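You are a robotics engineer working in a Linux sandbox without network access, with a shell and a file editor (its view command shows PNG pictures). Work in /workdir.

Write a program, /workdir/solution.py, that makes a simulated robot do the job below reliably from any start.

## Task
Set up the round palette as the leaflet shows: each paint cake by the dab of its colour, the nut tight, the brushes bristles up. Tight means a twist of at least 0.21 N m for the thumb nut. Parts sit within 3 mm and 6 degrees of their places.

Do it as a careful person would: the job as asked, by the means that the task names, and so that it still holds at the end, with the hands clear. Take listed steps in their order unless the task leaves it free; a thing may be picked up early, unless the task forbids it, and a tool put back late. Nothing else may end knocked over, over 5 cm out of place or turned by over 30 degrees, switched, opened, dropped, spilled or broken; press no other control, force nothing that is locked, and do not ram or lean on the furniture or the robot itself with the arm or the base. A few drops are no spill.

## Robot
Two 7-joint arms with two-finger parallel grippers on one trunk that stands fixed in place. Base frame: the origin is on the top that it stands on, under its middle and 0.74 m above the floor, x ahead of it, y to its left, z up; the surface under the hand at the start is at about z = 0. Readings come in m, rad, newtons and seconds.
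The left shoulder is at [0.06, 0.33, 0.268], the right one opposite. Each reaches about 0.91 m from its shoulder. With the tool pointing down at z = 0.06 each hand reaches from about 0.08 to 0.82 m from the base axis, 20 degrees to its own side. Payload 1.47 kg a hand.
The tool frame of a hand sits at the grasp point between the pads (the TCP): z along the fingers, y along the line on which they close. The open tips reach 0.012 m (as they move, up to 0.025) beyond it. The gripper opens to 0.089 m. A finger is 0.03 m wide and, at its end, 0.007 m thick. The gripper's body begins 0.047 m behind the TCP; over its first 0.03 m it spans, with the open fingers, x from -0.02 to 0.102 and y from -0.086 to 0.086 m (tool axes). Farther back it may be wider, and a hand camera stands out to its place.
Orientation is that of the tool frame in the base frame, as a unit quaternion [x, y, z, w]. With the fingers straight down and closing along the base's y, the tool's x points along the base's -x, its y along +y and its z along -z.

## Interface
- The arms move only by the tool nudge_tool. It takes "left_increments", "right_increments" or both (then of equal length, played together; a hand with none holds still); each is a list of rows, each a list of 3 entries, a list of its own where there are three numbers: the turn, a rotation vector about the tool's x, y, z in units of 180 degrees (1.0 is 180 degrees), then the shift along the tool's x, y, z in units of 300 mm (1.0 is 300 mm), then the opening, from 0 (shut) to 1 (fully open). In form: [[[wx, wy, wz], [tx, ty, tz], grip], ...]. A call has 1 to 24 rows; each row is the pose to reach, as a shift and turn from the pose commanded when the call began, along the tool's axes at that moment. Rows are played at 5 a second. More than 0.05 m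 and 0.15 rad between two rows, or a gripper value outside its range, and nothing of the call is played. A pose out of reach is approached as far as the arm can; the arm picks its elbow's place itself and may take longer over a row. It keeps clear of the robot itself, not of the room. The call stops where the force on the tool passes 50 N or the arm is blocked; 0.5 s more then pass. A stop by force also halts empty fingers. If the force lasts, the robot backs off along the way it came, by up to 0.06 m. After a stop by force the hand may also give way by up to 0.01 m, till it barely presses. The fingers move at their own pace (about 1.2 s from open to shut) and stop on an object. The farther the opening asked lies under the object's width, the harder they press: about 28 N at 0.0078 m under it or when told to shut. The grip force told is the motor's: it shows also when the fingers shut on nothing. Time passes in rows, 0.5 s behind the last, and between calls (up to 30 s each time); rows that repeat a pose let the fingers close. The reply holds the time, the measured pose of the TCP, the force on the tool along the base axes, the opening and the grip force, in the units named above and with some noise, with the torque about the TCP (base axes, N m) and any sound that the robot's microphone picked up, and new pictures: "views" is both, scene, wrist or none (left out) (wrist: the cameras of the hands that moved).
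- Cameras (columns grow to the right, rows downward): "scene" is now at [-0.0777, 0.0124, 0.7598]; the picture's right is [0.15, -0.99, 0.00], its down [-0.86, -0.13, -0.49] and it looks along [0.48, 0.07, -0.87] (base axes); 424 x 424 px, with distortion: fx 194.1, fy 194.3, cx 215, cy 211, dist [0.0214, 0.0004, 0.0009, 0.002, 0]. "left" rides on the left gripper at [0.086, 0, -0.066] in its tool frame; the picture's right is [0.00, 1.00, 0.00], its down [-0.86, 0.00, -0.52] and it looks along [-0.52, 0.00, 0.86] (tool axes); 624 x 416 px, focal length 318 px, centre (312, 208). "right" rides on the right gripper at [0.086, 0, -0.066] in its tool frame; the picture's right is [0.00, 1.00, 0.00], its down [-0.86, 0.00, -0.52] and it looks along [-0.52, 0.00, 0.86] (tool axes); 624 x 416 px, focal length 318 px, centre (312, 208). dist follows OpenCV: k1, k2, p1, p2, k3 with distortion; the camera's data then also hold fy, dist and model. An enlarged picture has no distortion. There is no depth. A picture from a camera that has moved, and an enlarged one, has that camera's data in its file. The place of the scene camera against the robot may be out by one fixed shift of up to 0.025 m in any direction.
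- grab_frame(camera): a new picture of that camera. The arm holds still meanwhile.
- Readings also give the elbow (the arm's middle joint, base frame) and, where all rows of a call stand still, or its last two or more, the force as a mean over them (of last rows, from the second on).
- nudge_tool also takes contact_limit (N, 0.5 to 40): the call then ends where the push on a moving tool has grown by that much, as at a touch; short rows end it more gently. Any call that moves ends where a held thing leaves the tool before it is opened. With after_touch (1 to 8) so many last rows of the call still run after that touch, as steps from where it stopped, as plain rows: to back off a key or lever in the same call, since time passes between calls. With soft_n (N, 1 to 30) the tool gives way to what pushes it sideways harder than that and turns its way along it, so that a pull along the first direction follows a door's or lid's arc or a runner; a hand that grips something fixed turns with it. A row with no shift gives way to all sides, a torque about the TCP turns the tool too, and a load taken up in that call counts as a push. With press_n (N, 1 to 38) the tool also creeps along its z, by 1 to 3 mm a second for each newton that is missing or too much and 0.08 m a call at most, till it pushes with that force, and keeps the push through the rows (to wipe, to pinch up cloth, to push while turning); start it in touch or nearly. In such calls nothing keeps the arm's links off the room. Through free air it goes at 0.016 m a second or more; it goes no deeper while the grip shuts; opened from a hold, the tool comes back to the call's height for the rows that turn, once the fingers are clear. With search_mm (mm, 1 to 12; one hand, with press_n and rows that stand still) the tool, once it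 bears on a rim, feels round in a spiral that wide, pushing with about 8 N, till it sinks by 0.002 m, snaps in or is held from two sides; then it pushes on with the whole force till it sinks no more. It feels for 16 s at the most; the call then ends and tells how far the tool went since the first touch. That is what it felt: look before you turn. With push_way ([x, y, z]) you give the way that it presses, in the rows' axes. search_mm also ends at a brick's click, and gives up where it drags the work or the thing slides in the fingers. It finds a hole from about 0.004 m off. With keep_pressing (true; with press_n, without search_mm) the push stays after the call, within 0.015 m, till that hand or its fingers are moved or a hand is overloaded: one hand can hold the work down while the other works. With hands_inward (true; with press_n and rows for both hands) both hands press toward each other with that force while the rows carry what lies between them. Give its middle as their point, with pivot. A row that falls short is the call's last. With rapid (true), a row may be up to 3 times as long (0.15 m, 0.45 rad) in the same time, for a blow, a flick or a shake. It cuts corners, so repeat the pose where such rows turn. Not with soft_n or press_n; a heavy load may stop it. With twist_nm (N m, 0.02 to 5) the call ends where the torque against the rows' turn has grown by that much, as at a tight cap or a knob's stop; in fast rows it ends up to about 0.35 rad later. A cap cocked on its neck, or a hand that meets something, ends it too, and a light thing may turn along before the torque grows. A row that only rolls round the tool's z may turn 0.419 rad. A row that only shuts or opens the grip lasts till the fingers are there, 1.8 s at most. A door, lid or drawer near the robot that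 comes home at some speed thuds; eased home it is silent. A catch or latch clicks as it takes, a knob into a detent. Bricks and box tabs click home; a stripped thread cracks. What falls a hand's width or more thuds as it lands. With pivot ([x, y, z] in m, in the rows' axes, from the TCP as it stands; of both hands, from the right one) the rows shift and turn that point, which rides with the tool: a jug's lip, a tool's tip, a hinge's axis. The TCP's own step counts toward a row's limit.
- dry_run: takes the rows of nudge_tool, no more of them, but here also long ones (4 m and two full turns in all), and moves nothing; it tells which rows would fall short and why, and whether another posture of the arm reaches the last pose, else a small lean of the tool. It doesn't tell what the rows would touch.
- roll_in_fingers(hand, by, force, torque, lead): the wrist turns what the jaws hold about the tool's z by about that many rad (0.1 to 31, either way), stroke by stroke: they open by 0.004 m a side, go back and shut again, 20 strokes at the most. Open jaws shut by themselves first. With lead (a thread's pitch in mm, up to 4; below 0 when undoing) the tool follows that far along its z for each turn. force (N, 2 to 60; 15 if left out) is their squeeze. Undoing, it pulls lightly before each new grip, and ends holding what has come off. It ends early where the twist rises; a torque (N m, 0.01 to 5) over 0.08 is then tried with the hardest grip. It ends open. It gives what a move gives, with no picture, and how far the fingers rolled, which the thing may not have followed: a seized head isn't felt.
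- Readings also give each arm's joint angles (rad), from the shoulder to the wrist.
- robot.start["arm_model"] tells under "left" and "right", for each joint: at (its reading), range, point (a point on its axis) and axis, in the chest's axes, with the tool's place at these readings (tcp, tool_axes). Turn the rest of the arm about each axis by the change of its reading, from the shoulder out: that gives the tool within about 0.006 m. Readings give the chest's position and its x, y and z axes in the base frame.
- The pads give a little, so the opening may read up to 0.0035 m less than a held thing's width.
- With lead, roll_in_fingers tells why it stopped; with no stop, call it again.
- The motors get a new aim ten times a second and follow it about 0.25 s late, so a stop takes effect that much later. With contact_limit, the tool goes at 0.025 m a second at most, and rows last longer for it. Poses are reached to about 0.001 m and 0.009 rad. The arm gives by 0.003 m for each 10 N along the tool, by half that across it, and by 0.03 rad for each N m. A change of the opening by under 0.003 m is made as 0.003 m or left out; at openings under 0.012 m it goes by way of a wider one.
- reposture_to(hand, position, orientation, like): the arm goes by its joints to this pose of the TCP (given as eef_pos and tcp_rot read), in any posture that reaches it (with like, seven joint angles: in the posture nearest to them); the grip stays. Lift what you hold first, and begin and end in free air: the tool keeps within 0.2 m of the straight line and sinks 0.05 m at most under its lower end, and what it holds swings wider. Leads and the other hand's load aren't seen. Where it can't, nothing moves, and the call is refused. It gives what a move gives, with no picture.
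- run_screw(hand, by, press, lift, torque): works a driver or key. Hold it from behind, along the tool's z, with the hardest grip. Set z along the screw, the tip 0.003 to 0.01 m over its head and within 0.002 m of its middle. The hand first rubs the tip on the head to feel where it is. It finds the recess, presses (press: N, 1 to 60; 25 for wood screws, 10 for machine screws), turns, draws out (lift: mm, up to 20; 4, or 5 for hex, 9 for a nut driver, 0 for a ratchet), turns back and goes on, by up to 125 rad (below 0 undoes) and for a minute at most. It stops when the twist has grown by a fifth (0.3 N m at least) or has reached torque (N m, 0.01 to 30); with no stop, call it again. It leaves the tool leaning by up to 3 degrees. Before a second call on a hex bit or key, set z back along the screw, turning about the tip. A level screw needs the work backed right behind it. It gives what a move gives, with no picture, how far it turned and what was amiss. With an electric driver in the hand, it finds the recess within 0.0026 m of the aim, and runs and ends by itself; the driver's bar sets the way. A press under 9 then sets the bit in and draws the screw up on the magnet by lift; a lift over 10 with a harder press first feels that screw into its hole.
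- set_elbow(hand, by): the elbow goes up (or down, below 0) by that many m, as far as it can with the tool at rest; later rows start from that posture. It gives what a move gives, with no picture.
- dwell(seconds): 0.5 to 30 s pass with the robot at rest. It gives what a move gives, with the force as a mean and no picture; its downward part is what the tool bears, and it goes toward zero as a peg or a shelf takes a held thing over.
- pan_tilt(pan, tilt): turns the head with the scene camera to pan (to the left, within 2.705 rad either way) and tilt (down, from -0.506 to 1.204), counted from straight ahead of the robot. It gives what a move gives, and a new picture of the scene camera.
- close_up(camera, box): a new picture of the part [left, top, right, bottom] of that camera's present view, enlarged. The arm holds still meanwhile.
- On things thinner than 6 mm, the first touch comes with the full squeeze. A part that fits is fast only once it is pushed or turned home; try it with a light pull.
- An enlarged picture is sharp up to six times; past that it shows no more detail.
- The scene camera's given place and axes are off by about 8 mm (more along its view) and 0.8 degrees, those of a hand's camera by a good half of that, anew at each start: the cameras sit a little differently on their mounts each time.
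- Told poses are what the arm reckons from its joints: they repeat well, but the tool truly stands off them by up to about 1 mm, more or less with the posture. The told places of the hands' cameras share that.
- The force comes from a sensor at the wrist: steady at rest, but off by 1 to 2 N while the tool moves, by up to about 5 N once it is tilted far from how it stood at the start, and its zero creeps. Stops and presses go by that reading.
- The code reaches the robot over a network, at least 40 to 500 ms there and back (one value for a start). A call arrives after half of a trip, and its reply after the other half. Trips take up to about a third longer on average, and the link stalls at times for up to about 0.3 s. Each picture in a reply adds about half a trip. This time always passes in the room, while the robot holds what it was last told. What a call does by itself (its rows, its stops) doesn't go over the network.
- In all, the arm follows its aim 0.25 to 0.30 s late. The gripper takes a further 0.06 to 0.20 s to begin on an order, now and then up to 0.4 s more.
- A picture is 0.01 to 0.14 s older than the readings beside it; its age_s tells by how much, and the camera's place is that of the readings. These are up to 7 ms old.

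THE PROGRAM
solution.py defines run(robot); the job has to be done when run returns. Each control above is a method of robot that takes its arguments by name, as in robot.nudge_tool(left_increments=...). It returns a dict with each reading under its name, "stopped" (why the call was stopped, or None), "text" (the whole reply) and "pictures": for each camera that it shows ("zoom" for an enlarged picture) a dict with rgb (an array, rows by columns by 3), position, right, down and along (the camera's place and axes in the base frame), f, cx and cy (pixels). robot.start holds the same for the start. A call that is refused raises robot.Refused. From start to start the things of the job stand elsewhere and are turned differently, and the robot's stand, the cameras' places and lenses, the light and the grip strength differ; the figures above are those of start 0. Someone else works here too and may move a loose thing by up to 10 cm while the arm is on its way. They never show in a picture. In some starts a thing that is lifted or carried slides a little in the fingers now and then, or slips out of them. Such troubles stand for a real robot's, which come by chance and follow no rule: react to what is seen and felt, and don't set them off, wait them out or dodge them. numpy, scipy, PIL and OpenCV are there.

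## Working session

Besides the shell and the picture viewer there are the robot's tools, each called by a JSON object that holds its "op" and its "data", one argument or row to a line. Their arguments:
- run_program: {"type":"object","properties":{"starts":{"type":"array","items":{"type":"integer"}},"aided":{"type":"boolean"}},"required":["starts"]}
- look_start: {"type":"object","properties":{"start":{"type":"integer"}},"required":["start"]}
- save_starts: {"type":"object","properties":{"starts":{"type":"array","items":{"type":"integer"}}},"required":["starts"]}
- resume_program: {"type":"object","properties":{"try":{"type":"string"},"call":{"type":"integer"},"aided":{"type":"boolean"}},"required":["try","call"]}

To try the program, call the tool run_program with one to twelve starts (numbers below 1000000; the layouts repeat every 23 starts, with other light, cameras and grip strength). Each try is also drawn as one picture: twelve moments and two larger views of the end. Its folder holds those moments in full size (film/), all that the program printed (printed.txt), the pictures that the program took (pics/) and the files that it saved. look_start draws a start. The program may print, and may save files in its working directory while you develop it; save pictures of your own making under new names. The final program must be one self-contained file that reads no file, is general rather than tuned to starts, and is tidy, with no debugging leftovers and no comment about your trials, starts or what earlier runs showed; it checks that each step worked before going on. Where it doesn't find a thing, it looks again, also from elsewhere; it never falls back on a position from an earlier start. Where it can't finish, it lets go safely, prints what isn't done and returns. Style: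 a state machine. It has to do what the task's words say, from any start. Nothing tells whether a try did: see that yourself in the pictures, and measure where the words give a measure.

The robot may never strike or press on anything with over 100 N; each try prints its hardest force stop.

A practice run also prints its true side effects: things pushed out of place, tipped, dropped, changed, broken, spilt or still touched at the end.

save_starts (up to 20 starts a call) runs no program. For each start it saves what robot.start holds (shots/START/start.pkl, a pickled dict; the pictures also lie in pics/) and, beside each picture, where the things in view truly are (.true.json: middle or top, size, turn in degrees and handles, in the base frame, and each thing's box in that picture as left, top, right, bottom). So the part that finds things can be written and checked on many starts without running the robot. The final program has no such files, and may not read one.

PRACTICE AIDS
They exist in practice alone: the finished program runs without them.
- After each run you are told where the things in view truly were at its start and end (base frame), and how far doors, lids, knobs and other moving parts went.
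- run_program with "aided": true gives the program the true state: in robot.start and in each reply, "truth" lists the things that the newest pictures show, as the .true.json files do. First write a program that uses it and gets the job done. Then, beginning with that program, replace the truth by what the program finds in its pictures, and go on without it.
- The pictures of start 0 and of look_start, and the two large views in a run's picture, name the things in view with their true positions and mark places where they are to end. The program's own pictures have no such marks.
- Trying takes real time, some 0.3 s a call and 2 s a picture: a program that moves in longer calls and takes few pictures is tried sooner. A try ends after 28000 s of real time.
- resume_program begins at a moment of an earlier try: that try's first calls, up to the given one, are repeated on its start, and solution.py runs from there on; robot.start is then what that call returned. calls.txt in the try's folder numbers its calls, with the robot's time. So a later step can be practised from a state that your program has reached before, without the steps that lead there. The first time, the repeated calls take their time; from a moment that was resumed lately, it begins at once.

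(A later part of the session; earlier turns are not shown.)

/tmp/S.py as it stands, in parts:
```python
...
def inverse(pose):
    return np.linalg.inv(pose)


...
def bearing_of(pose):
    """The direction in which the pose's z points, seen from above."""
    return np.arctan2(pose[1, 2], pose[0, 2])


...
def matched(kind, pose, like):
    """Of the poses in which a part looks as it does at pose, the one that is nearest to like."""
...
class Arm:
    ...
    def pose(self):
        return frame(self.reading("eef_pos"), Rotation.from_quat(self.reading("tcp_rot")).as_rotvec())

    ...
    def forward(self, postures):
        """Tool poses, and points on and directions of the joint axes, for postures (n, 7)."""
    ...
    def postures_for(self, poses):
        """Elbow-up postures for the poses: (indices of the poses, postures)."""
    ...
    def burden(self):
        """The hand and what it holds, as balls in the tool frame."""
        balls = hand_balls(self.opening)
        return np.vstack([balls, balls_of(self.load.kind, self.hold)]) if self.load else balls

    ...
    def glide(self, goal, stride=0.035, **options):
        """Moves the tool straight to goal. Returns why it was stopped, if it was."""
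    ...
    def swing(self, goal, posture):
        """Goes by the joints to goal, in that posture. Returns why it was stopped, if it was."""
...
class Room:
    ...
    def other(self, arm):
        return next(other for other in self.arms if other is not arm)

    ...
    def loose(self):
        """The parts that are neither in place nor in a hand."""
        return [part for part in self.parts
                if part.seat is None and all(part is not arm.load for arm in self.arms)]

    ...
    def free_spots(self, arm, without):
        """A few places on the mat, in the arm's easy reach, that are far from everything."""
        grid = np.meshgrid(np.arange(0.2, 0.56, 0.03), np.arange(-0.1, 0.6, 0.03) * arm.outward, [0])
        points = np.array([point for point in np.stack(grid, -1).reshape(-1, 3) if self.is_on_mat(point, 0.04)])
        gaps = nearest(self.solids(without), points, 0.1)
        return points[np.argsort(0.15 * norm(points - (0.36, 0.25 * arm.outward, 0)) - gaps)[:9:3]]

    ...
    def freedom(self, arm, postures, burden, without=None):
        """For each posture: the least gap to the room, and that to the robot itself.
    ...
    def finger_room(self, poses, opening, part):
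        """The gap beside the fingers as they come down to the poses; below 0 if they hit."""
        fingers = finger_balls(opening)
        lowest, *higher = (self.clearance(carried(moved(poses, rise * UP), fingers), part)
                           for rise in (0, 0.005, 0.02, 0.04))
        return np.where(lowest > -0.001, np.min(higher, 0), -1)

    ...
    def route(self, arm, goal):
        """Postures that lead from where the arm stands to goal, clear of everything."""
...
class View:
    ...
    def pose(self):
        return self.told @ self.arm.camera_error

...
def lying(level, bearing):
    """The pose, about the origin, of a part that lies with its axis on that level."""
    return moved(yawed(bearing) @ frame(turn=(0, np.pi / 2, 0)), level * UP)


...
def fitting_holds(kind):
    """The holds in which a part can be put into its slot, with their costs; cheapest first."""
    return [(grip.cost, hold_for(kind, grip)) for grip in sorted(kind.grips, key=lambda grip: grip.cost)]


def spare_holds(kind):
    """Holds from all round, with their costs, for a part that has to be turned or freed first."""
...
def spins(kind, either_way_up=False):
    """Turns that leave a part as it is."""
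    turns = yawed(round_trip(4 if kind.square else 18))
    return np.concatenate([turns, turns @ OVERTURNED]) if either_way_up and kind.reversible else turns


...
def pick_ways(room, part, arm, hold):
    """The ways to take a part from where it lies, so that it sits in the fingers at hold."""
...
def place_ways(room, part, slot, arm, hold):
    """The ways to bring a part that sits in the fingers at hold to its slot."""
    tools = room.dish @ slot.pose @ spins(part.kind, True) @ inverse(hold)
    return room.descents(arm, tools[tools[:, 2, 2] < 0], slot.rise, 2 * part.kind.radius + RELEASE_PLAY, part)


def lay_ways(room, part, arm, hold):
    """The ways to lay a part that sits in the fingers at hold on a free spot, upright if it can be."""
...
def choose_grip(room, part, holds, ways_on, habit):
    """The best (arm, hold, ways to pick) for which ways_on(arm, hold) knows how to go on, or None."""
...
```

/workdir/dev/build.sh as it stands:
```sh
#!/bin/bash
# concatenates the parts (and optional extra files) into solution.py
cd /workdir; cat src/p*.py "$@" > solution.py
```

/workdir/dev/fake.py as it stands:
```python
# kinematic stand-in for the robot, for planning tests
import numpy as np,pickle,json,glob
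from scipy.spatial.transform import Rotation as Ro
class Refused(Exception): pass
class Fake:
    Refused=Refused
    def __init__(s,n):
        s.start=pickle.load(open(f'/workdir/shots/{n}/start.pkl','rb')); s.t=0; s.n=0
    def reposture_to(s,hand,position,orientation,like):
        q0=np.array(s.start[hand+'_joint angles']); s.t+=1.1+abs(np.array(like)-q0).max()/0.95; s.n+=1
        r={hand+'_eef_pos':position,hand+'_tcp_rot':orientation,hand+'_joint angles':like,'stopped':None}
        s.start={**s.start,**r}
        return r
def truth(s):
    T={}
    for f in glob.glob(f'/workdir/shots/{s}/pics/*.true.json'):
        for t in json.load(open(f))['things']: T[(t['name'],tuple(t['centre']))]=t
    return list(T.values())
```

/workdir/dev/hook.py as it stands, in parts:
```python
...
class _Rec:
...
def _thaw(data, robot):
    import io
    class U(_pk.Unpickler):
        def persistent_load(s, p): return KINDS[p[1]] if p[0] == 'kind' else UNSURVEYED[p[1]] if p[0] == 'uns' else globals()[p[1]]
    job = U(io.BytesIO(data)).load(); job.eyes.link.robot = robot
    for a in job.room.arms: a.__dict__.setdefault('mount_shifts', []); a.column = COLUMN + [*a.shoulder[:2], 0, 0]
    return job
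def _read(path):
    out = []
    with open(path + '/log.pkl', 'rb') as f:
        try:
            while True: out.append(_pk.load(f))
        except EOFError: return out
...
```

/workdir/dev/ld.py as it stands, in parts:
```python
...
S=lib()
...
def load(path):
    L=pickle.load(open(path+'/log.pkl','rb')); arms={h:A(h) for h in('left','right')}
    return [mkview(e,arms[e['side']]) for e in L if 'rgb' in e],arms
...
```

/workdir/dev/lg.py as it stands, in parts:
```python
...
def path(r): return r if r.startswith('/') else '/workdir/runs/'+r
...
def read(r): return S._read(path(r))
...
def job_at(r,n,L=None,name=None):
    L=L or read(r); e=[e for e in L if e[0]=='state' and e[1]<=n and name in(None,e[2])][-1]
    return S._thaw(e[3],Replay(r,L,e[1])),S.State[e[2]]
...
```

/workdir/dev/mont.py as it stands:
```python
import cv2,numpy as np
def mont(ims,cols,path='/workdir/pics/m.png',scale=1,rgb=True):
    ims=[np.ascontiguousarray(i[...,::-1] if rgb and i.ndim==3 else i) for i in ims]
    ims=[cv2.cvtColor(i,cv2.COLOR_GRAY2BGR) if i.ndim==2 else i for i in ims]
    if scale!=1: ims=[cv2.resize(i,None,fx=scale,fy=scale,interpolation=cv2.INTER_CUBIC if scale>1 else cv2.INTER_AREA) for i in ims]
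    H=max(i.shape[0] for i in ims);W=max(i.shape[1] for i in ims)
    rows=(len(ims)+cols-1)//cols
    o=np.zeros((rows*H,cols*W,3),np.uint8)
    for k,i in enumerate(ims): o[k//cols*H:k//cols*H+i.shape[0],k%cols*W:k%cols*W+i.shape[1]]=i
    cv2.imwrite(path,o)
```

```bash
cd /workdir; cat > /tmp/b.py <<'E'
import sys; sys.path[:0]=['/workdir/dev']
from lg import *
import pickle
np.set_printoptions(precision=2,suppress=True,linewidth=200)
rows=pickle.load(open('/tmp/rows.pkl','rb'))
L=read('025_start52'); print(np.array(L[0][1]['arm_model']['left']['range']).T)
for r in rows:
    if (r['q0'][5]*r['q1'][5]<0 and r['load'] and not r['ref']) or (r['q1'][5]<0.2 and not r['ref']): print(r['run'],r['n'],'L' if r['load'] else '-',r['q0'],r['q1'],round(r['dq'],2))
print(np.histogram([r['q1'][5] for r in rows if not r['ref']],np.arange(-1,3,.2))[0])
E
python3 /tmp/b.py | head -120
```

```text
[[-3.05 -2.02 -3.05 -0.05 -3.05 -1.66 -3.05]
 [ 3.05  2.06  3.05  3.16  3.05  3.11  3.05]]
022_start23 33 - [ 0.37 -0.53  0.16  2.37  0.09  1.1  -2.76] [ 0.68 -0.37  0.07  2.88 -0.17  0.18 -2.86] 0.03
022_start23 47 - [ 0.85 -0.15  0.06  2.05 -0.15  0.81 -2.79] [ 0.73 -0.18  0.13  2.7  -0.4   0.2  -2.54] 0.03
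022_start27 48 - [ 0.18  0.29  1.03  2.24 -0.31  0.22 -2.25] [ 0.5   0.29  0.67  2.66  0.04 -0.64 -0.24] 0.01
022_start28 165 - [ 0.16 -0.29  0.19  2.61  0.12  0.45  0.63] [-0.27 -0.25  0.27  2.82  0.18  0.02 -0.06] 0.01
022_start31 127 - [-0.06 -0.17  0.12  2.46  0.12  0.46  0.2 ] [-0.18  0.14  0.17  2.39  0.21  0.08 -0.29] 0.08
022_start31 135 L [-0.05  0.09  0.02  2.26  0.14  0.23 -0.18] [-0.07  0.24  0.04  2.2   0.1   0.1  -0.13] 0.03
022_start34 287 - [ 1.1  -0.18 -0.02  2.62 -0.41  0.21 -1.72] [ 0.77  0.23  0.01  2.67 -0.6  -0.69  0.17] 0.01
022_start34 471 - [-0.03  0.1  -0.34  2.2  -0.71  0.55  2.63] [ 0.07  0.61 -1.    1.96 -1.94 -1.18  0.97] 0.02
022_start34 477 - [ 0.08  0.56 -1.    1.93 -1.99 -1.19  1.03] [ 0.31  0.09 -0.83  2.45 -1.71 -0.58  0.96] 0.02
024_start10 447 - [ 0.46 -0.66  0.    2.1  -2.82 -1.38 -0.8 ] [ 0.07 -1.1  -0.6   2.72 -2.34 -0.81 -1.28] 0.01
024_start11 54 - [ 0.96  0.16  0.06  2.09 -0.26  0.24  0.55] [ 0.75  0.22  0.06  2.69 -0.56 -0.69  0.14] 0.05
024_start11 56 - [ 0.7   0.22  0.11  2.69 -0.54 -0.68  0.12] [ 0.87  0.13  0.14  2.17 -0.27  0.12  0.69] 0.09
024_start11 201 L [ 0.64  0.2   0.49  1.93 -0.21  0.53  0.1 ] [ 0.79  0.32  0.3   2.45 -0.42 -0.51  0.09] 0.04
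/024_start2 616 - [-0.88 -0.22 -0.01  2.3   0.7   1.02 -1.46] [-0.56  0.15  0.37  2.74  0.6  -0.69 -0.25] 0.04
/024_start2 618 - [-0.53  0.15  0.33  2.74  0.58 -0.69 -0.23] [-0.15 -0.6  -0.33  3.02 -0.02  0.07  0.35] 0.03
/024_start2 814 - [ 2.18 -0.99  0.45  2.97 -0.89  0.64 -1.83] [ 1.12 -0.96  1.14  2.74 -2.41 -0.65 -2.75] 0.05
/024_start2 816 - [ 1.13 -0.93  1.14  2.73 -2.46 -0.63 -2.7 ] [ 1.11 -0.96  1.14  2.74 -2.41 -0.65 -2.75] 0.05
/024_start2 818 - [ 1.12 -0.93  1.14  2.73 -2.46 -0.62 -2.7 ] [ 1.41 -0.85  0.09  2.04 -2.94 -1.6  -1.95] 0.01
/024_start2 819 - [ 1.4  -0.86  0.08  2.04 -2.93 -1.6  -1.97] [ 1.23 -0.44 -0.11  2.72 -2.6  -0.85 -1.74] 0.05
/024_start2 821 - [ 1.18 -0.44 -0.07  2.73 -2.58 -0.86 -1.77] [ 0.56 -0.95 -0.21  2.83 -2.41 -0.79 -1.05] 0.0
/024_start4 53 - [ 1.67  0.26 -0.53  2.01 -0.06  0.23  0.55] [ 1.38  0.25 -0.34  2.65 -0.33 -0.68  0.21] 0.01
/024_start4 55 - [ 1.38  0.26 -0.33  2.65 -0.33 -0.68  0.2 ] [ 1.38  0.06 -0.34  2.66 -0.39 -0.5   0.23] 0.02
/024_start4 288 - [ 0.9  -0.52 -0.29  2.9   0.85  0.48  0.52] [ 2.16 -0.47 -0.45  2.65  2.99 -0.64 -0.26] 0.02
/024_start4 295 L [ 2.42 -0.55 -0.59  2.67  2.77 -0.68  0.02] [ 2.32 -1.18 -0.06  2.61  2.48 -1.12 -0.06] 0.05
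/024_start4 296 L [ 2.27 -1.18 -0.05  2.6   2.51 -1.09 -0.1 ] [ 2.13 -0.87 -0.23  2.76  2.25 -0.59  0.05] 0.01
/024_start4 300 L [ 2.12 -0.87 -0.22  2.76  2.25 -0.58  0.05] [ 1.82 -0.63 -0.31  2.72  2.39 -0.69  0.81] 0.05
/024_start4 301 L [ 1.77 -0.62 -0.28  2.71  2.43 -0.67  0.78] [ 1.51 -0.39 -0.4   2.67  2.53 -0.8   1.57] 0.06
/024_start5 283 - [-0.14 -0.33  0.15  2.72  0.18  0.48  0.05] [-0.25 -0.25  0.24  2.82  0.16  0.02 -0.05] 0.08
/024_start8 282 - [ 0.11  0.02 -0.13  2.35  0.2   0.24 -0.27] [-0.2   0.13  0.19  2.39  0.23  0.08 -0.3 ] 0.01
025_start46 378 L [ 0.51 -0.29 -0.2   2.76 -0.68  0.25 -2.29] [ 0.71 -0.28 -0.13  2.84 -0.2  -0.11 -1.51] 0.02
025_start46 379 L [ 0.71 -0.28 -0.13  2.84 -0.21 -0.1  -1.5 ] [ 0.91 -0.27 -0.06  2.92  0.29 -0.47 -0.73] 0.04
025_start46 380 L [ 0.95 -0.27 -0.1   2.92  0.32 -0.46 -0.76] [ 1.15  0.22  0.04  2.77  0.68 -0.99 -0.11] 0.03
025_start48 393 - [ 0.93 -0.55  0.32  2.8   0.38  0.97  0.97] [ 2.15 -0.88 -0.43  2.83  1.85 -0.45  0.79] 0.02
025_start48 394 - [ 2.13 -0.87 -0.41  2.83  1.87 -0.43  0.79] [ 2.46 -0.89 -0.69  2.87  2.17 -0.78  0.87] 0.06
025_start48 402 L [ 2.31 -0.79 -0.6   2.84  2.31 -0.68  0.74] [ 1.72 -0.68 -0.55  2.77  1.71  0.02 -0.11] 0.08
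025_start50 53 - [ 1.64  0.25 -0.5   2.02 -0.07  0.23  0.55] [ 1.38  0.25 -0.32  2.65 -0.32 -0.67  0.2 ] 0.05
025_start50 55 - [ 1.33  0.25 -0.27  2.65 -0.31 -0.68  0.18] [ 1.32  0.06 -0.28  2.66 -0.38 -0.5   0.21] 0.02
025_start50 319 - [ 0.94 -0.54 -0.35  2.92  0.83  0.48 -1.83] [ 2.14 -0.48 -0.42  2.66  2.99 -0.64 -0.24] 0.02
025_start50 326 L [ 2.46 -0.57 -0.6   2.67  2.74 -0.69  0.08] [ 2.36 -1.2  -0.06  2.62  2.47 -1.13 -0.03] 0.05
025_start50 327 L [ 2.31 -1.2  -0.06  2.61  2.51 -1.1  -0.08] [ 2.18 -0.9  -0.25  2.77  2.22 -0.6   0.09] 0.02
025_start50 331 L [ 2.15 -0.89 -0.24  2.77  2.24 -0.59  0.07] [ 1.85 -0.65 -0.34  2.73  2.38 -0.7   0.83] 0.04
025_start50 332 L [ 1.82 -0.64 -0.32  2.72  2.41 -0.69  0.78] [ 1.55 -0.41 -0.43  2.68  2.51 -0.81  1.58] 0.07
025_start50 516 - [ 1.22  0.01 -0.03  2.32  0.58  0.53  1.99] [ 1.33  0.16 -0.06  2.44 -0.73 -0.    0.75] 0.07
025_start50 720 - [ 0.43 -1.14  0.02  2.4  -2.73 -1.49  2.37] [ 0.5  -0.98 -0.39  2.57 -2.3  -1.    2.05] 0.04
025_start50 739 - [-0.41 -0.32  0.26  2.63 -0.23  0.55  1.65] [-0.71 -0.31  0.51  2.86 -0.87  0.1   1.3 ] 0.01
025_start50 741 - [-0.7  -0.32  0.51  2.86 -0.87  0.1   1.29] [-0.95 -0.31 -0.15  2.76 -2.01 -0.92  0.87] 0.02
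025_start50 742 - [-0.93 -0.31 -0.16  2.76 -2.02 -0.92  0.88] [-0.53  0.71 -0.25  1.58 -2.44 -1.22  0.77] 0.01
025_start50 744 - [-0.54  0.71 -0.25  1.58 -2.44 -1.23  0.77] [-0.82 -0.15 -0.31  2.85 -1.72 -0.82 -0.15] 0.05
025_start50 938 - [-0.25 -0.74 -0.07  2.91  0.21  0.5   1.1 ] [-0.13 -0.04 -0.08  2.58  0.52  0.18  2.43] 0.07
025_start50 940 - [-0.21 -0.04 -0.01  2.58  0.51  0.19  2.44] [-0.13 -0.04 -0.08  2.58  0.52  0.18  2.43] 0.07
025_start50 1117 - [-0.9  -0.96 -0.12  2.36 -2.79 -1.43  2.16] [ 0.61 -0.72  0.22  2.88 -2.3  -0.89  1.52] 0.03
025_start50 1119 - [ 0.58 -0.73  0.23  2.89 -2.28 -0.9   1.5 ] [ 0.28 -1.09 -0.01  2.93 -2.16 -0.73  1.47] 0.01
025_start50 1239 - [ 1.22  0.2   0.04  2.29  0.99  0.36 -1.51] [ 1.28 -0.1   0.07  2.67  0.11  0.17 -2.51] 0.05
025_start50 1240 - [ 1.24 -0.11  0.12  2.67  0.12  0.17 -2.52] [ 1.29  0.19  0.06  2.32 -0.25  0.2  -2.82] 0.07
025_start50 1276 - [-0.13 -0.51 -0.14  3.   -0.42  0.27  2.  ] [-0.09 -0.11 -0.13  2.65  0.51  0.17  2.43] 0.04
025_start51 321 - [-0.16 -0.32  0.17  2.71  0.2   0.48  0.04] [-0.27 -0.25  0.27  2.82  0.18  0.02 -0.06] 0.09
025_start51 405 - [ 0.13  0.1  -0.12  2.01  0.45  1.56 -1.82] [ 0.3  -0.21 -0.39  2.78 -0.15  0.01 -0.01] 0.03
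025_start52 296 - [-0.37 -0.72 -0.03  2.96  0.15  0.83 -1.12] [ 0.28 -0.57 -0.22  2.84  1.76 -0.24 -1.7 ] 0.03
025_start52 297 - [ 0.25 -0.56 -0.19  2.85  1.76 -0.23 -1.68] [ 0.69 -0.52 -0.53  2.7   2.41 -0.68 -2.11] 0.03
025_start52 308 L [ 0.5  -0.47 -0.4   2.68  2.54 -0.62 -2.27] [ 0.21 -0.58 -0.16  2.83  1.86 -0.1  -1.14] 0.05
025_start52 338 L [ 0.91 -0.84 -0.57  2.45  2.15 -0.75 -1.58] [ 0.67 -0.85 -0.46  2.59  1.68 -0.26 -1.79] 0.02
025_start54 336 - [ 0.07  0.03 -0.09  2.34  0.2   0.24 -0.27] [-0.19  0.14  0.18  2.38  0.22  0.09 -0.3 ] 0.01
025_start54 563 - [-0.68  0.03  0.    2.21  0.21  0.39 -0.37] [-0.81  0.41  0.09  2.1   0.17  0.1  -0.27] 0.03
025_start54 608 - [ 0.29 -0.04  0.38  2.01  0.17  1.12  1.85] [ 1.1   1.34  0.13  0.76  0.1   0.15 -0.27] 0.01
025_start54 610 - [ 1.1   1.34  0.13  0.76  0.09  0.15 -0.27] [ 1.1   1.34  0.13  0.76  0.1   0.15 -0.27] 0.01
025_start54 612 - [ 1.1   1.34  0.13  0.76  0.09  0.15 -0.27] [ 1.1   1.34  0.13  0.76  0.1   0.15 -0.27] 0.01
025_start54 791 - [-0.52  0.1  -0.12  2.29 -0.23  0.61  1.1 ] [-1.13  0.43  0.36  2.11 -0.38  0.1   0.16] 0.02
025_start54 1018 - [ 0.11 -0.61  0.41  2.88  0.25  0.71  0.28] [-0.92 -0.01  0.21  2.49  0.35  0.13 -0.42] 0.09
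025_start54 1019 - [-0.83 -0.01  0.12  2.49  0.35  0.12 -0.41] [-0.84  0.38  0.12  2.14  0.21  0.08 -0.32] 0.02
025_start54 1045 - [-0.72  0.62 -0.11  1.59  0.61  0.71  1.92] [-0.5   0.61 -0.34  2.26 -0.4  -0.66  0.38] 0.01
025_start55 753 - [-0.11 -0.73 -0.15  2.9   1.27  0.23  0.32] [ 0.46 -0.66 -0.61  2.79  2.44 -0.42  0.41] 0.03
025_start55 760 - [ 0.5  -0.68 -0.58  2.82  2.33 -0.44  0.58] [ 0.44 -0.55 -0.48  2.72  1.79  0.   -0.25] 0.83
025_start56 374 - [ 0.01 -0.28  0.23  2.42  0.1   0.92  1.54] [-0.3  -0.49  0.79  2.91  0.75  0.13 -0.21] 0.03
025_start56 489 - [ 0.41 -0.81  0.03  3.02 -0.06  0.81  0.47] [ 0.94 -0.75 -1.64  2.83 -2.63 -0.43  0.98] 0.1
025_start56 506 - [ 0.52 -0.66 -0.21  2.91 -0.56  0.45  0.17] [ 0.94 -0.68 -1.54  2.8  -2.65 -0.46  1.08] 0.04
025_start56 514 L [ 0.86 -0.56 -1.56  2.88 -2.39 -0.49  0.78] [ 0.85 -0.66 -0.79  2.72 -1.53  0.22  0.59] 0.04
025_start57 54 - [ 0.93  0.16  0.09  2.08 -0.25  0.25  0.54] [ 0.73  0.22  0.08  2.69 -0.54 -0.68  0.14] 0.07
025_start57 56 - [ 0.67  0.22  0.15  2.69 -0.53 -0.68  0.11] [ 0.84  0.14  0.18  2.17 -0.27  0.12  0.68] 0.02
025_start57 189 L [0.92 0.13 0.21 2.23 0.24 0.46 1.76] [0.97 0.21 0.29 2.29 0.42 0.06 2.58] 0.02
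[   8   20   10    2    3   30   52  116  489 1399  950 1056 1117  554  344  107   44   22    6]
```

```bash
cd /workdir; cat runs/025_start56/printed.txt; python3 dev/lg.py 025_start56 70 92 | cut -c1-200;  python3 dev/lg.py 025_start56 365 376 | cut -c1-200; python3 dev/lg.py 025_start56 610 640 | cut -c1-200
```

```text
approach: the right arm cannot get to where it is wanted
approach: the right arm cannot get to where it is wanted
approach: the left arm cannot get to where it is wanted
approach: the left arm cannot get to where it is wanted
DROP teal paint cake
grasp: the teal paint cake has left the fingers
DROP black paint cake
grasp: the black paint cake has left the fingers
DROP brush plate
grasp: the brush plate has left the fingers
approach: the left arm cannot get to where it is wanted
approach: the left arm cannot get to where it is wanted
DROP thumb nut
grasp: the thumb nut has left the fingers
grasp: the thumb nut is not where it was
align: the dish is not where it was
insert: the thumb nut stopped -1.7 mm over its seat
DROP brush
grasp: the brush has left the fingers
set_down: the left arm cannot get to where it is wanted
set_down: the left arm cannot get to where it is wanted
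set_down: the left arm cannot get to where it is wanted
set_down: the left arm cannot get to where it is wanted
set_down: the left arm cannot get to where it is wanted
set_down: the left arm cannot get to where it is wanted
DEV STOP
calls 647 sim 1212 real 1721 cpu 141
70 nudge r 5r g27.8 {'contact_limit': 8} [223.5, -105.4, 67.3] F [0.0, 0.3, 0.3] w 0.0377 22.5 
71 pic right
-- INSERT pink paint cake t=124
72 nudge r 1r g27.8 {'contact_limit': 8} [223.6, -106.4, 60.6] F [0.0, 0.1, 0.1] w 0.0377 22.7 
73 nudge r 2r g27.8 {'contact_limit': 8} [223.8, -105.7, 47.7] F [-0.3, 0.3, 0.9] w 0.0377 22.7 stopped in row 2 : the force on the tool changed by as much as was ask
-- RELEASE pink paint cake t=127
74 nudge r 1r g46.8  [223.8, -105.8, 47.7] F [0.0, 0.5, 0.4] w 0.0464 0.0 
75 nudge r 6r g46.8  [223.4, -106.1, 151.4] F [0.1, 0.2, 0.3] w 0.0464 0.1 
-- VERIFY pink paint cake t=130
76 pic right
-- CHOOSE pink paint cake t=130
-- APPROACH red paint cake t=130
77 nudge r 1r g51.8  [223.5, -106.0, 151.4] F [0.0, 0.3, 0.3] w 0.0516 0.1 
-- RECOVER red paint cake t=132
78 nudge r 1r g51.8 {'contact_limit': 16} [223.4, -106.2, 171.1] F [0.0, 0.1, 0.3] w 0.0516 0.0 
-- CHOOSE red paint cake t=136
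-- APPROACH red paint cake t=136
79 nudge r 1r g51.8  [223.5, -106.1, 171.1] F [-0.2, 0.3, 0.5] w 0.0516 0.1 
-- RECOVER red paint cake t=137
80 nudge r 1r g51.8 {'contact_limit': 16} [223.3, -105.8, 191.4] F [-0.3, -0.1, 0.4] w 0.0516 0.0 
-- CHOOSE red paint cake t=141
-- APPROACH red paint cake t=141
81 repos r   [313.5, -197.1, 236.4] F [-0.2, 0.2, 0.2] w 0.0516 0.0 
82 repos r   [230.3, -659.1, 369.5] F [-0.1, -0.1, 0.1] w 0.0516 0.0 
83 nudge l 1r g51.8  [230.1, 659.8, 370.0] F [0.4, 0.2, -0.2] w 0.0516 0.0 
-- RECOVER red paint cake t=148
-- CHOOSE red paint cake t=148
-- APPROACH red paint cake t=148
84 nudge l 1r g51.8  [230.1, 659.8, 370.0] F [0.2, 0.2, -0.1] w 0.0516 0.1 
-- RECOVER red paint cake t=152
-- CHOOSE red paint cake t=152
-- APPROACH red paint cake t=152
85 nudge r 1r g51.8  [230.2, -659.2, 369.5] F [0.0, 0.2, 0.2] w 0.0516 0.1 
86 repos r   [68.4, -348.5, 460.3] F [-0.4, 0.2, 0.3] w 0.0516 0.0 
87 repos r   [-16.6, -222.9, 351.0] F [0.8, 0.5, 0.3] w 0.0516 0.1 
88 repos r   [-16.9, -223.7, 151.5] F [0.2, 0.3, 0.6] w 0.0516 0.1 
89 pic right
90 nudge r 2r g51.8  [-16.2, -225.3, 86.2] F [0.4, 0.5, 0.5] w 0.0516 0.0 
-- GRASP red paint cake t=164
91 pic right
92 nudge r 2r g51.8 {'contact_limit': 5} [-16.9, -225.3, 36.2] F [0.1, 0.6, 0.5] w 0.0516 0.1 
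365 pic left
366 repos l   [410.9, 247.2, 132.3] F [0.1, 0.2, 0.0] w 0.0125 0.0 
367 pic left
368 repos l   [445.3, 222.2, 132.6] F [0.9, 0.9, 0.5] w 0.0125 0.1 
369 pic left
-- CHOOSE brush plate t=597
-- APPROACH brush plate t=597
370 nudge l 1r g69.0  [445.3, 222.3, 132.6] F [0.7, 0.7, 0.5] w 0.0687 0.2 
-- RECOVER brush plate t=600
371 nudge l 1r g69.0 {'contact_limit': 16} [445.6, 221.5, 152.8] F [1.0, 0.6, 0.2] w 0.0687 0.1 
-- CHOOSE brush plate t=603
-- APPROACH brush plate t=603
372 nudge l 1r g69.0  [445.6, 221.6, 152.5] F [0.9, 0.7, 0.2] w 0.0687 0.0 
373 repos l   [440.4, 227.1, 199.9] F [0.3, 0.0, -0.1] w 0.0687 0.0 
374 repos l   [427.5, 246.7, 143.1] F [-0.8, -0.3, -1.1] w 0.0687 0.1 
375 pic left
376 nudge l 2r g69.0  [427.9, 244.9, 79.2] F [-1.2, -0.1, -1.4] w 0.0687 0.1 
-- GRASP brush plate t=610
610 nudge r 6r g1.2 {'contact_limit': 8} [259.7, 15.9, 233.1] F [0.4, 0.6, 0.9] w 0.0116 25.4 
-- INSERT brush t=1158
611 nudge r 1r g1.2 {'contact_limit': 8} [259.3, 15.8, 225.8] F [0.3, 0.8, 0.7] w 0.0116 25.5 
612 nudge r 9r g1.2 {'contact_limit': 8} [259.6, 16.0, 142.6] F [0.3, 0.4, 2.2] w 0.0116 26.3 stopped in row 9 : the force on the tool changed by as much as was ask
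-- RELEASE brush t=1163
613 nudge r 1r g20.2  [259.5, 16.0, 142.6] F [0.1, 0.7, 0.6] w 0.0209 0.0 
614 nudge r 10r g20.2  [259.0, 16.1, 334.6] F [0.4, 0.5, 0.9] w 0.0209 0.0 
-- VERIFY brush t=1167
615 repos r   [253.1, 83.0, 248.9] F [-0.1, 0.5, 0.4] w 0.0209 0.0 
616 repos r   [253.4, 82.8, 198.8] F [-0.1, 0.0, 0.4] w 0.0209 0.0 
617 pic right
-- CHOOSE brush t=1170
-- APPROACH brush t=1170
618 repos r   [339.2, -266.7, 484.7] F [-0.2, 0.1, 0.0] w 0.0209 0.0 
619 repos r   [230.8, -659.0, 369.9] F [0.2, 0.2, 0.0] w 0.0209 0.0 
620 nudge l 1r g25.2  [229.7, 660.1, 369.5] F [0.6, 0.4, -0.4] w 0.0249 0.0 
621 repos l   [222.9, 381.2, 135.9] F [1.8, 0.8, 0.3] w 0.0249 0.1 
622 pic left
623 nudge l 2r g25.2  [222.4, 381.1, 83.3] F [1.6, 0.5, 0.2] w 0.0249 0.0 
-- GRASP brush t=1180
624 pic left
625 nudge l 2r g25.2 {'contact_limit': 5} [222.8, 381.1, 33.7] F [1.3, 0.6, 0.9] w 0.0249 0.0 
626 nudge l 1r g1.2  [222.7, 381.1, 33.7] F [1.3, 0.7, 0.6] w 0.0116 25.9 
627 nudge l 6r g1.2  [222.9, 380.7, 136.5] F [1.4, 0.3, 0.2] w 0.0116 25.7 
-- CARRY brush t=1186
628 repos l   [320.4, -8.7, 198.7] F [1.5, 0.3, -0.1] w 0.0116 25.8 
629 pic left
-- SET_DOWN brush t=1189
-- RECOVER brush t=1189
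630 nudge l 3r g1.2 {'contact_limit': 8} [320.5, -9.9, 214.3] F [1.7, 0.6, 0.5] w 0.0116 25.6 
631 nudge l 1r g1.2 {'contact_limit': 16} [320.1, -9.7, 234.2] F [1.5, 0.5, 0.2] w 0.0116 25.5 
-- CARRY brush t=1193
632 repos l   [320.5, -9.7, 198.6] F [1.5, 0.3, -0.1] w 0.0116 25.7 
633 pic left
-- SET_DOWN brush t=1194
-- RECOVER brush t=1194
634 nudge l 3r g1.2 {'contact_limit': 8} [320.1, -9.5, 213.7] F [1.7, 0.8, -0.1] w 0.0116 25.8 
635 nudge l 1r g1.2 {'contact_limit': 16} [320.1, -9.2, 234.5] F [2.1, 0.7, 0.4] w 0.0116 25.8 
-- CARRY brush t=1197
636 repos l   [320.5, -10.0, 198.8] F [1.5, 0.6, 0.5] w 0.0116 26.2 
637 pic left
-- SET_DOWN brush t=1198
-- RECOVER brush t=1198
638 nudge l 3r g1.2 {'contact_limit': 8} [320.2, -9.5, 213.7] F [1.8, 0.3, 0.1] w 0.0116 26.1 
639 nudge l 1r g1.2 {'contact_limit': 16} [320.2, -9.5, 233.6] F [1.5, 0.5, 0.4] w 0.0116 26.9 
-- CARRY brush t=1202
640 repos l   [320.0, -9.8, 199.0] F [1.8, 0.5, 0.6] w 0.0116 26.2 
```

```bash
cd /workdir; cat > /tmp/b.py <<'E'
import pickle, numpy as np
rows=pickle.load(open('/tmp/rows.pkl','rb'))
for lo,hi in zip([2.5,2.6,2.7,2.8,2.9,2.95,3,3.05],[2.6,2.7,2.8,2.9,2.95,3,3.05,3.2]):
    c=[r for r in rows if lo<=r['q1'][3]<hi]; print(lo,len(c),sum(r['ref'] for r in c), sum(r['load'] for r in c),sum(r['ref'] and r['load'] for r in c))
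E
python3 /tmp/b.py; cat dev/routes.py; cat dev/ld.py
```

```text
2.5 479 1 118 1
2.6 477 10 139 10
2.7 416 9 115 9
2.8 438 7 66 7
2.9 118 0 14 0
2.95 109 0 7 0
3 65 0 0 0
3.05 34 8 1 0
import sys; sys.path[:0]=['dev']
from lg import *
import time
rng=np.random.default_rng(0)
tot=fail=legs=0; t0=time.time()
for r in ['022_start34','022_start27','022_start28','022_start23','022_start31']:
    L=read(r)
    e=[e for e in L if e[0]=='state' and e[2]=='DROPPED'][0]
    job=S._thaw(e[3],None); link=job.eyes.link; room=job.room
    for arm in room.arms:
        other=room.other(arm)
        pk=[c for c in L if c[0]=='call' and c[2]=='reposture_to' and c[3]['hand']==other.side and abs(abs(c[3]['position'][1])-0.66)<0.005]
        link.readings.update(pk[0][4]); other.at_rest=other.keep_out()
        P=np.array([c[4][arm.side+'_joint angles'] for c in L if c[0]=='call' and c[2]=='reposture_to' and c[3]['hand']==arm.side])
        g,o=room.freedom(arm,P,arm.burden()); P=P[(g>0.03)&(o>0.03)]
        f=0
        for k in range(25):
            a,b=P[rng.choice(len(P),2,replace=False)]
            link.readings[arm.side+'_joint angles']=a
            try: legs+=len(room.route(arm,b))
            except S.NoWay: f+=1
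            tot+=1
        fail+=f; print(r,arm.side,len(P),f)
print(tot,fail,legs/(tot-fail),time.time()-t0)
import sys,pickle,glob,types,numpy as np,cv2,importlib.util
sys.path[:0]=['/workdir/dev']
from mont import mont
import fake
np.set_printoptions(precision=4,suppress=True,linewidth=220)
def lib():
    m=types.ModuleType('S'); sys.modules['S']=m
    src=''.join(open(f).read() for f in sorted(glob.glob('/workdir/src/p*.py')))
    open('/tmp/S.py','w').write(src); exec(compile(src,'/tmp/S.py','exec'),m.__dict__); return m
S=lib()
def mkview(e,arm):
    arm.pose=e['tool']; t=e['told']
    v=S.View(arm,dict(position=t[:3,3],right=t[:3,0],down=t[:3,1],along=t[:3,2],f=e['focal'],cx=e['centre'][0]+.5,cy=e['centre'][1]+.5,rgb=e['rgb']),e['blockers'][34:])
    v.rgb=e['rgb']; v.name=e['name']; v.truth=e.get('truth'); v.e=e; return v
class A:
    def __init__(s,side): s.side=side; s.camera_error=np.eye(4); s.load=None; s.opening=0.012; s.mat_tint=None
def load(path):
    L=pickle.load(open(path+'/log.pkl','rb')); arms={h:A(h) for h in('left','right')}
    return [mkview(e,arms[e['side']]) for e in L if 'rgb' in e],arms
def survey(n): return load(glob.glob(f'/workdir/runs/01[12]_start{n}')[0])
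def truth(vs):
    T={}
    for v in vs:
        for t in v.truth or []: T[(t['name'],tuple(t['centre']))]=t
    return list(T.values())
def calibrated(n):
    vs,arms=survey(n); R=[S.find_dish(v) for v in vs]
    for side,arm in arms.items():
        V=[v for v,r in zip(vs,R) if r is not None and v.arm is arm]; g=[r for v,r in zip(vs,R) if r is not None and v.arm is arm][0]
        f=S.fit(V,S.dish_outline,g,S.ON_A_LEVEL,0.012,calibrate=True); f=S.fit(V,S.dish_outline,f.pose,S.ON_A_LEVEL,0.003,calibrate=True)
    return vs,arms,f.pose
def draw(v,outline_for,pose,half=None,scale=3,solids=()):
    t=S.trace(v,outline_for,pose,0,solids); c=v.pixels(pose[:3,3]); 
    if t is None: return np.zeros((10,10,3),np.uint8)
    px=v.pixels(S.apply(pose,t.points)); half=half or int(abs(px-c).max()+8)
    M=np.array([[scale,0,-(c[0]-half)*scale],[0,scale,-(c[1]-half)*scale]],float)
    im=np.clip(cv2.warpAffine(v.image,M,(int(2*half*scale),)*2,flags=cv2.INTER_CUBIC),0,255).astype(np.uint8)
    m=abs(t.misfit(pose))
    for p,s,e in zip(px,t.sharp,m):
        q=(M@[*p,1]).round().astype(int); cv2.circle(im,tuple(map(int,q)),1,(0,255,0) if s and e<1 else (255,0,0) if s else (0,0,255),-1)
    return im
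```

```bash
cd /workdir; cat > /tmp/c.py <<'E'
import sys; sys.path[:0]=['/workdir/dev']
from lg import *
from functools import partial
np.set_printoptions(precision=3,suppress=True,linewidth=200)
r='025_start56'
for n in (76,78,369,):
    job,st=job_at(r,n,name='APPROACH'); room=job.room; part=job.part
    ch=S.choose_grip(room,part,S.fitting_holds(part.kind),partial(S.place_ways,room,part,job.slot),job.arm) or S.choose_grip(room, part, S.spare_holds(part.kind), partial(S.lay_ways, room, part), job.arm)
    arm,hold,picks=ch
    print(n,arm.side,part.pose[:3,3],arm.joints,len(picks))
    job.eyes.link.readings[arm.side+'_width']=2*part.kind.radius+S.FINGER_PLAY
    for w in picks[:8]:
        g=room.freedom(arm,np.stack([arm.joints,w.posture]),arm.burden())
        try: room.route(arm,w.posture); ok=True
        except S.NoWay: ok=False
        print(round(w.cost,2),w.index,w.posture,g,ok)
E
python3 /tmp/c.py
```

```text
76 right [-0.011 -0.229  0.009] [ 0.904 -0.316  0.049  2.56  -0.005  1.187 -0.098] 14
1.05 7 [ 2.258 -0.563  0.007  2.784 -0.036  1.519 -0.058] (array([0.065, 0.065]), array([0.145, 0.056])) False
1.05 7 [ 2.253 -0.563  0.013  2.784 -0.034  1.519 -0.06 ] (array([0.065, 0.065]), array([0.145, 0.056])) False
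1.05 7 [ 2.302 -0.563 -0.036  2.784 -0.051  1.52  -0.038] (array([0.065, 0.065]), array([0.145, 0.056])) False
1.06 7 [ 2.21  -0.564  0.055  2.785 -0.019  1.518 -0.079] (array([0.065, 0.065]), array([0.145, 0.056])) False
1.06 7 [ 2.325 -0.564 -0.058  2.784 -0.059  1.521 -0.027] (array([0.065, 0.065]), array([0.145, 0.056])) False
1.7 7 [ 1.53  -0.735  0.72   2.774  0.254  1.569 -0.445] (array([0.065, 0.065]), array([0.145, 0.053])) False
1.86 6 [ 2.08  -0.566 -0.002  2.786  0.051  1.519  0.075] (array([0.065, 0.065]), array([0.145, 0.037])) False
1.86 6 [ 2.094 -0.566 -0.017  2.786  0.046  1.519  0.082] (array([0.065, 0.065]), array([0.145, 0.037])) False
78 right [-0.011 -0.229  0.009] [ 0.902 -0.347  0.051  2.525 -0.003  1.253 -0.101] 14
5.45 7 [ 2.258 -0.563  0.007  2.784 -0.036  1.519 -0.058] (array([0.065, 0.065]), array([0.15 , 0.056])) False
5.45 7 [ 2.253 -0.563  0.013  2.784 -0.034  1.519 -0.06 ] (array([0.065, 0.065]), array([0.15 , 0.056])) False
5.45 7 [ 2.302 -0.563 -0.036  2.784 -0.051  1.52  -0.038] (array([0.065, 0.065]), array([0.15 , 0.056])) False
5.45 7 [ 2.21  -0.564  0.055  2.785 -0.019  1.518 -0.079] (array([0.065, 0.065]), array([0.15 , 0.056])) False
5.45 7 [ 2.325 -0.564 -0.058  2.784 -0.059  1.521 -0.027] (array([0.065, 0.065]), array([0.15 , 0.056])) False
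6.1 7 [ 1.53  -0.735  0.72   2.774  0.254  1.569 -0.445] (array([0.065, 0.065]), array([0.15 , 0.053])) False
6.26 6 [ 2.08  -0.566 -0.002  2.786  0.051  1.519  0.075] (array([0.065, 0.065]), array([0.15 , 0.037])) False
6.26 6 [ 2.094 -0.566 -0.017  2.786  0.046  1.519  0.082] (array([0.065, 0.065]), array([0.15 , 0.037])) False
369 left [-0.023  0.21   0.007] [ 0.187 -0.028  0.141  2.351 -0.148  0.916  2.313] 4
1.58 0 [ 2.591 -0.443  0.106  2.771 -0.258  1.475  2.787] (array([0.043, 0.065]), array([0.17 , 0.054])) False
1.65 0 [ 2.705 -0.44  -0.008  2.768 -0.289  1.488  2.826] (array([0.043, 0.065]), array([0.17 , 0.053])) False
2.03 0 [ 2.806 -0.442 -0.109  2.766 -0.317  1.501  2.861] (array([0.043, 0.065]), array([0.17 , 0.049])) False
2.22 0 [ 1.79  -0.707  0.922  2.779  0.089  1.434  2.372] (array([0.043, 0.065]), array([0.17 , 0.054])) True
```

```bash
cd /workdir; cat > /tmp/c.py <<'E'
import sys; sys.path[:0]=['/workdir/dev']
from lg import *
from functools import partial
np.set_printoptions(precision=3,suppress=True,linewidth=200)
r='025_start56'
for n in (76,369,):
    job,st=job_at(r,n,name='APPROACH'); room=job.room; part=job.part
    ch=S.choose_grip(room,part,S.fitting_holds(part.kind),partial(S.place_ways,room,part,job.slot),job.arm) or S.choose_grip(room, part, S.spare_holds(part.kind), partial(S.lay_ways, room, part), job.arm)
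    arm,hold,picks=ch
    job.eyes.link.readings[arm.side+'_width']=2*part.kind.radius+S.FINGER_PLAY
    way=np.linspace(arm.joints,picks[0].posture,12); print(*room.freedom(arm,way,arm.burden()),arm.forward(way)[0][:,:3,3].T,sep='\n')
job,st=job_at(r,629,name='SET_DOWN'); room=job.room; arm=job.arm; part=job.part
print(arm.hold, arm.pose@arm.hold)
print(len(S.lay_ways(room,part,arm,arm.hold)), room.free_spots(arm,part))
job,st=job_at(r,627,name='CARRY'); room=job.room; arm=job.arm; part=job.part
print(arm.hold, arm.pose@arm.hold,arm.pose)
print(len(S.lay_ways(room,part,arm,arm.hold)), len(S.place_ways(room,part,job.slot,arm,arm.hold)))
for c,h in S.fitting_holds(S.BRUSH): print(c,h[:3,3],h[:3,2],len(S.place_ways(room,part,job.slot,arm,h)),len(S.place_ways(room,part,job.slot,room.other(arm),h)))
E
python3 /tmp/c.py; python3 dev/lg.py 025_start56 560 622 | cut -c1-150 | grep -- '--'
```

```text
[0.065 0.065 0.065 0.065 0.065 0.065 0.065 0.065 0.065 0.065 0.065 0.065]
[ 0.145  0.117  0.084  0.06   0.051  0.029 -0.004 -0.015 -0.009  0.017  0.049  0.056]
[[ 0.223  0.19   0.157  0.126  0.097  0.071  0.048  0.028  0.011 -0.002 -0.011 -0.017]
 [-0.106 -0.1   -0.099 -0.103 -0.11  -0.12  -0.134 -0.149 -0.167 -0.185 -0.204 -0.223]
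 [ 0.151  0.151  0.151  0.151  0.151  0.151  0.151  0.151  0.151  0.151  0.151  0.151]]
[0.043 0.065 0.065 0.065 0.048 0.053 0.065 0.065 0.065 0.065 0.065 0.065]
[ 0.17   0.165  0.16   0.155  0.123  0.061  0.007 -0.057  0.009  0.029  0.074  0.054]
[[ 0.446  0.395  0.336  0.273  0.209  0.149  0.095  0.05   0.014 -0.011 -0.027 -0.034]
 [ 0.222  0.158  0.11   0.078  0.063  0.062  0.073  0.094  0.121  0.151  0.181  0.21 ]
 [ 0.133  0.132  0.132  0.132  0.132  0.133  0.134  0.135  0.137  0.139  0.141  0.143]]
[[-0.385 -0.001  0.923  0.056]
 [-0.     1.     0.001  0.   ]
 [-0.923  0.    -0.385 -0.008]
 [ 0.     0.     0.     1.   ]] [[ 0.055 -0.002  0.998  0.374]
 [ 0.003 -1.    -0.003 -0.009]
 [ 0.998  0.003 -0.055  0.182]
 [ 0.     0.     0.     1.   ]]
0 [[0.35 0.23 0.  ]
 [0.41 0.29 0.  ]
 [0.44 0.32 0.  ]]
[[-0.383  0.     0.924  0.055]
 [ 0.     1.     0.     0.   ]
 [-0.924  0.    -0.383 -0.006]
 [ 0.     0.     0.     1.   ]] [[-0.002  0.035  0.999  0.276]
 [-0.001 -0.999  0.035  0.383]
 [ 1.    -0.001  0.002  0.121]
 [ 0.     0.     0.     1.   ]] [[ 0.924  0.035 -0.38   0.223]
 [ 0.032 -0.999 -0.012  0.381]
 [-0.381 -0.001 -0.925  0.137]
 [ 0.     0.     0.     1.   ]]
122 0
0 [ 0.025 -0.     0.046] [-0.682  0.    -0.732] 50 50
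0.7 [ 0.031 -0.     0.043] [-0.841  0.    -0.54 ] 37 49
1.5 [ 0.022 -0.     0.035] [-0.841  0.    -0.54 ] 37 42
2 [ 0.037 -0.     0.039] [-0.932  0.    -0.362] 20 42
2.5 [ 0.024 -0.     0.033] [-0.932  0.    -0.362] 25 38
4 [-0.026 -0.     0.03 ] [ 0.976  0.    -0.219] 20 37
6 [-0.049 -0.     0.029] [ 0.985  0.    -0.17 ] 15 40
-- RELEASE thumb nut t=1084
-- VERIFY thumb nut t=1086
-- CHOOSE thumb nut t=1086
-- APPROACH brush t=1086
-- GRASP brush t=1098
-- RECOVER brush t=1107
-- CHOOSE brush t=1109
-- SEARCH brush t=1109
-- CHOOSE brush t=1124
-- APPROACH brush t=1124
-- GRASP brush t=1134
-- CARRY brush t=1140
-- ALIGN brush t=1147
-- INSERT brush t=1158
-- RELEASE brush t=1163
-- VERIFY brush t=1167
-- CHOOSE brush t=1170
-- APPROACH brush t=1170
```

```bash
cd /workdir; cat > /tmp/c.py <<'E'
import sys; sys.path[:0]=['/workdir/dev']
from lg import *
from functools import partial
np.set_printoptions(precision=3,suppress=True,linewidth=200)
r='025_start56'
job,st=job_at(r,617,name='APPROACH'); room=job.room; part=job.part
print(part.pose,part.merit,part.upset,part.attempts)
for p in room.loose(): print(p,p.pose[:3,3],p.pose[:3,2],p.merit,p.upset)
for c in room.clutter: print(c.pose[:3,3],c.half_width)
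for c,h in S.fitting_holds(S.BRUSH):
    out=[]
    for arm in room.arms:
        pose=S.matched(part.kind,part.pose,S.lying(0,S.bearing_of(part.pose)))
        tools=pose@S.spins(part.kind,True)@S.inverse(h); tools=tools[(abs(tools[:,2,1])<0.1)&(tools[:,2,2]<-0.5)]
        fr=room.finger_room(tools,2*part.kind.radius+S.FINGER_PLAY,part) if len(tools) else None
        idx,q=arm.postures_for(tools) if len(tools) else ([],[])
        out.append((len(tools),fr,len(idx),room.freedom(arm,q,S.GRIPPER_BODY,part) if len(idx) else None,len(S.pick_ways(room,part,arm,h))))
    print(c,*out,sep='\n   ')
E
python3 /tmp/c.py
```

```text
[[ 0.    -0.037  0.999  0.277]
 [ 0.     0.999  0.037  0.383]
 [-1.    -0.     0.     0.018]
 [ 0.     0.     0.     1.   ]] 0.8 False 0
brush [0.273 0.325 0.018] [0.878 0.445 0.176] 0.8 True
brush [0.277 0.383 0.018] [0.999 0.037 0.   ] 0.8 False
brush [ 0.236 -0.399  0.018] [0.886 0.463 0.   ] 0.8365976446736455 False
[0.256 0.536 0.   ] (np.float64(0.10775857925415049), np.float64(0.07707998752594002))
[0.019 0.015 0.   ] (np.float64(0.04607126235961918), np.float64(0.02186432600021364))
[ 0.267 -0.576  0.   ] (np.float64(0.11069788932800302), np.float64(0.04427915573120121))
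0
   (1, array([-1.]), 7, (array([0.029, 0.029, 0.029, 0.026, 0.029, 0.019, 0.029]), array([0.182, 0.177, 0.17 , 0.172, 0.181, 0.168, 0.171])), 0)
   (1, array([-1.]), 0, None, 0)
0.7
   (1, array([-1.]), 7, (array([0.037, 0.037, 0.037, 0.037, 0.037, 0.037, 0.037]), array([0.146, 0.134, 0.138, 0.132, 0.144, 0.132, 0.134])), 0)
   (1, array([-1.]), 0, None, 0)
1.5
   (1, array([-1.]), 7, (array([0.032, 0.032, 0.032, 0.032, 0.032, 0.032, 0.032]), array([0.138, 0.127, 0.135, 0.125, 0.138, 0.125, 0.127])), 0)
   (1, array([-1.]), 0, None, 0)
2
   (1, array([-1.]), 7, (array([0.044, 0.044, 0.044, 0.044, 0.044, 0.044, 0.044]), array([0.093, 0.095, 0.094, 0.092, 0.095, 0.096, 0.095])), 0)
   (1, array([-1.]), 0, None, 0)
2.5
   (1, array([-1.]), 7, (array([0.043, 0.043, 0.043, 0.043, 0.043, 0.043, 0.043]), array([0.089, 0.085, 0.089, 0.089, 0.085, 0.086, 0.085])), 0)
   (1, array([-1.]), 0, None, 0)
4
   (1, array([-1.]), 7, (array([0.049, 0.049, 0.049, 0.049, 0.049, 0.049, 0.049]), array([0.103, 0.069, 0.071, 0.096, 0.095, 0.103, 0.096])), 0)
   (1, array([-1.]), 0, None, 0)
6
   (1, array([-1.]), 7, (array([0.044, 0.044, 0.044, 0.044, 0.044, 0.044, 0.044]), array([0.108, 0.074, 0.076, 0.101, 0.099, 0.108, 0.1  ])), 0)
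   (1, array([-1.]), 0, None, 0)
```

```bash
cd /workdir; cat > /tmp/exp.py <<'E'

def run(robot):
    rec=_Rec(robot)
    e=[e for e in _read('/workdir/runs/025_start52') if e[0]=='state' and e[1]==303][-1]
    job=_thaw(e[3],rec); room=job.room; arm=job.arm
    np.set_printoptions(precision=2,suppress=True)
    ways=lay_ways(room,job.part,arm,arm.hold); w=ways[0]
    q0=arm.joints; route=room.route(arm,w.posture); print(q0,route)
    n=8
    for k,via in enumerate(np.linspace(q0,route[0],n+1)[1:]):
        try: arm.swing(arm.forward(via[None])[0][0],via); print(k,'ok',via,arm.joints)
        except NoWay: print(k,'refused',via)
    try: arm.swing(arm.forward(q0[None])[0][0],q0); print('back ok',arm.joints)
    except NoWay: print('back refused')
    for via in np.linspace(arm.joints,q0,9)[1:]:
        print('glide back',arm.glide(arm.forward(via[None])[0][0]),via,arm.joints)
    for via in np.linspace(arm.joints,route[0],9)[1:]:
        print('glide',arm.glide(arm.forward(via[None])[0][0]),via,arm.joints)
E
bash dev/build.sh dev/hook.py /tmp/exp.py; tail -3 runs/025_start52/calls.txt | cut -c1-150; grep -n '^303' runs/025_start52/calls.txt | cut -c1-150
```

```text
311 555.6 s nudge_tool
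312 557.9 s reposture_to
313 560.4 s nudge_tool
303:303 534.5 s nudge_tool
```

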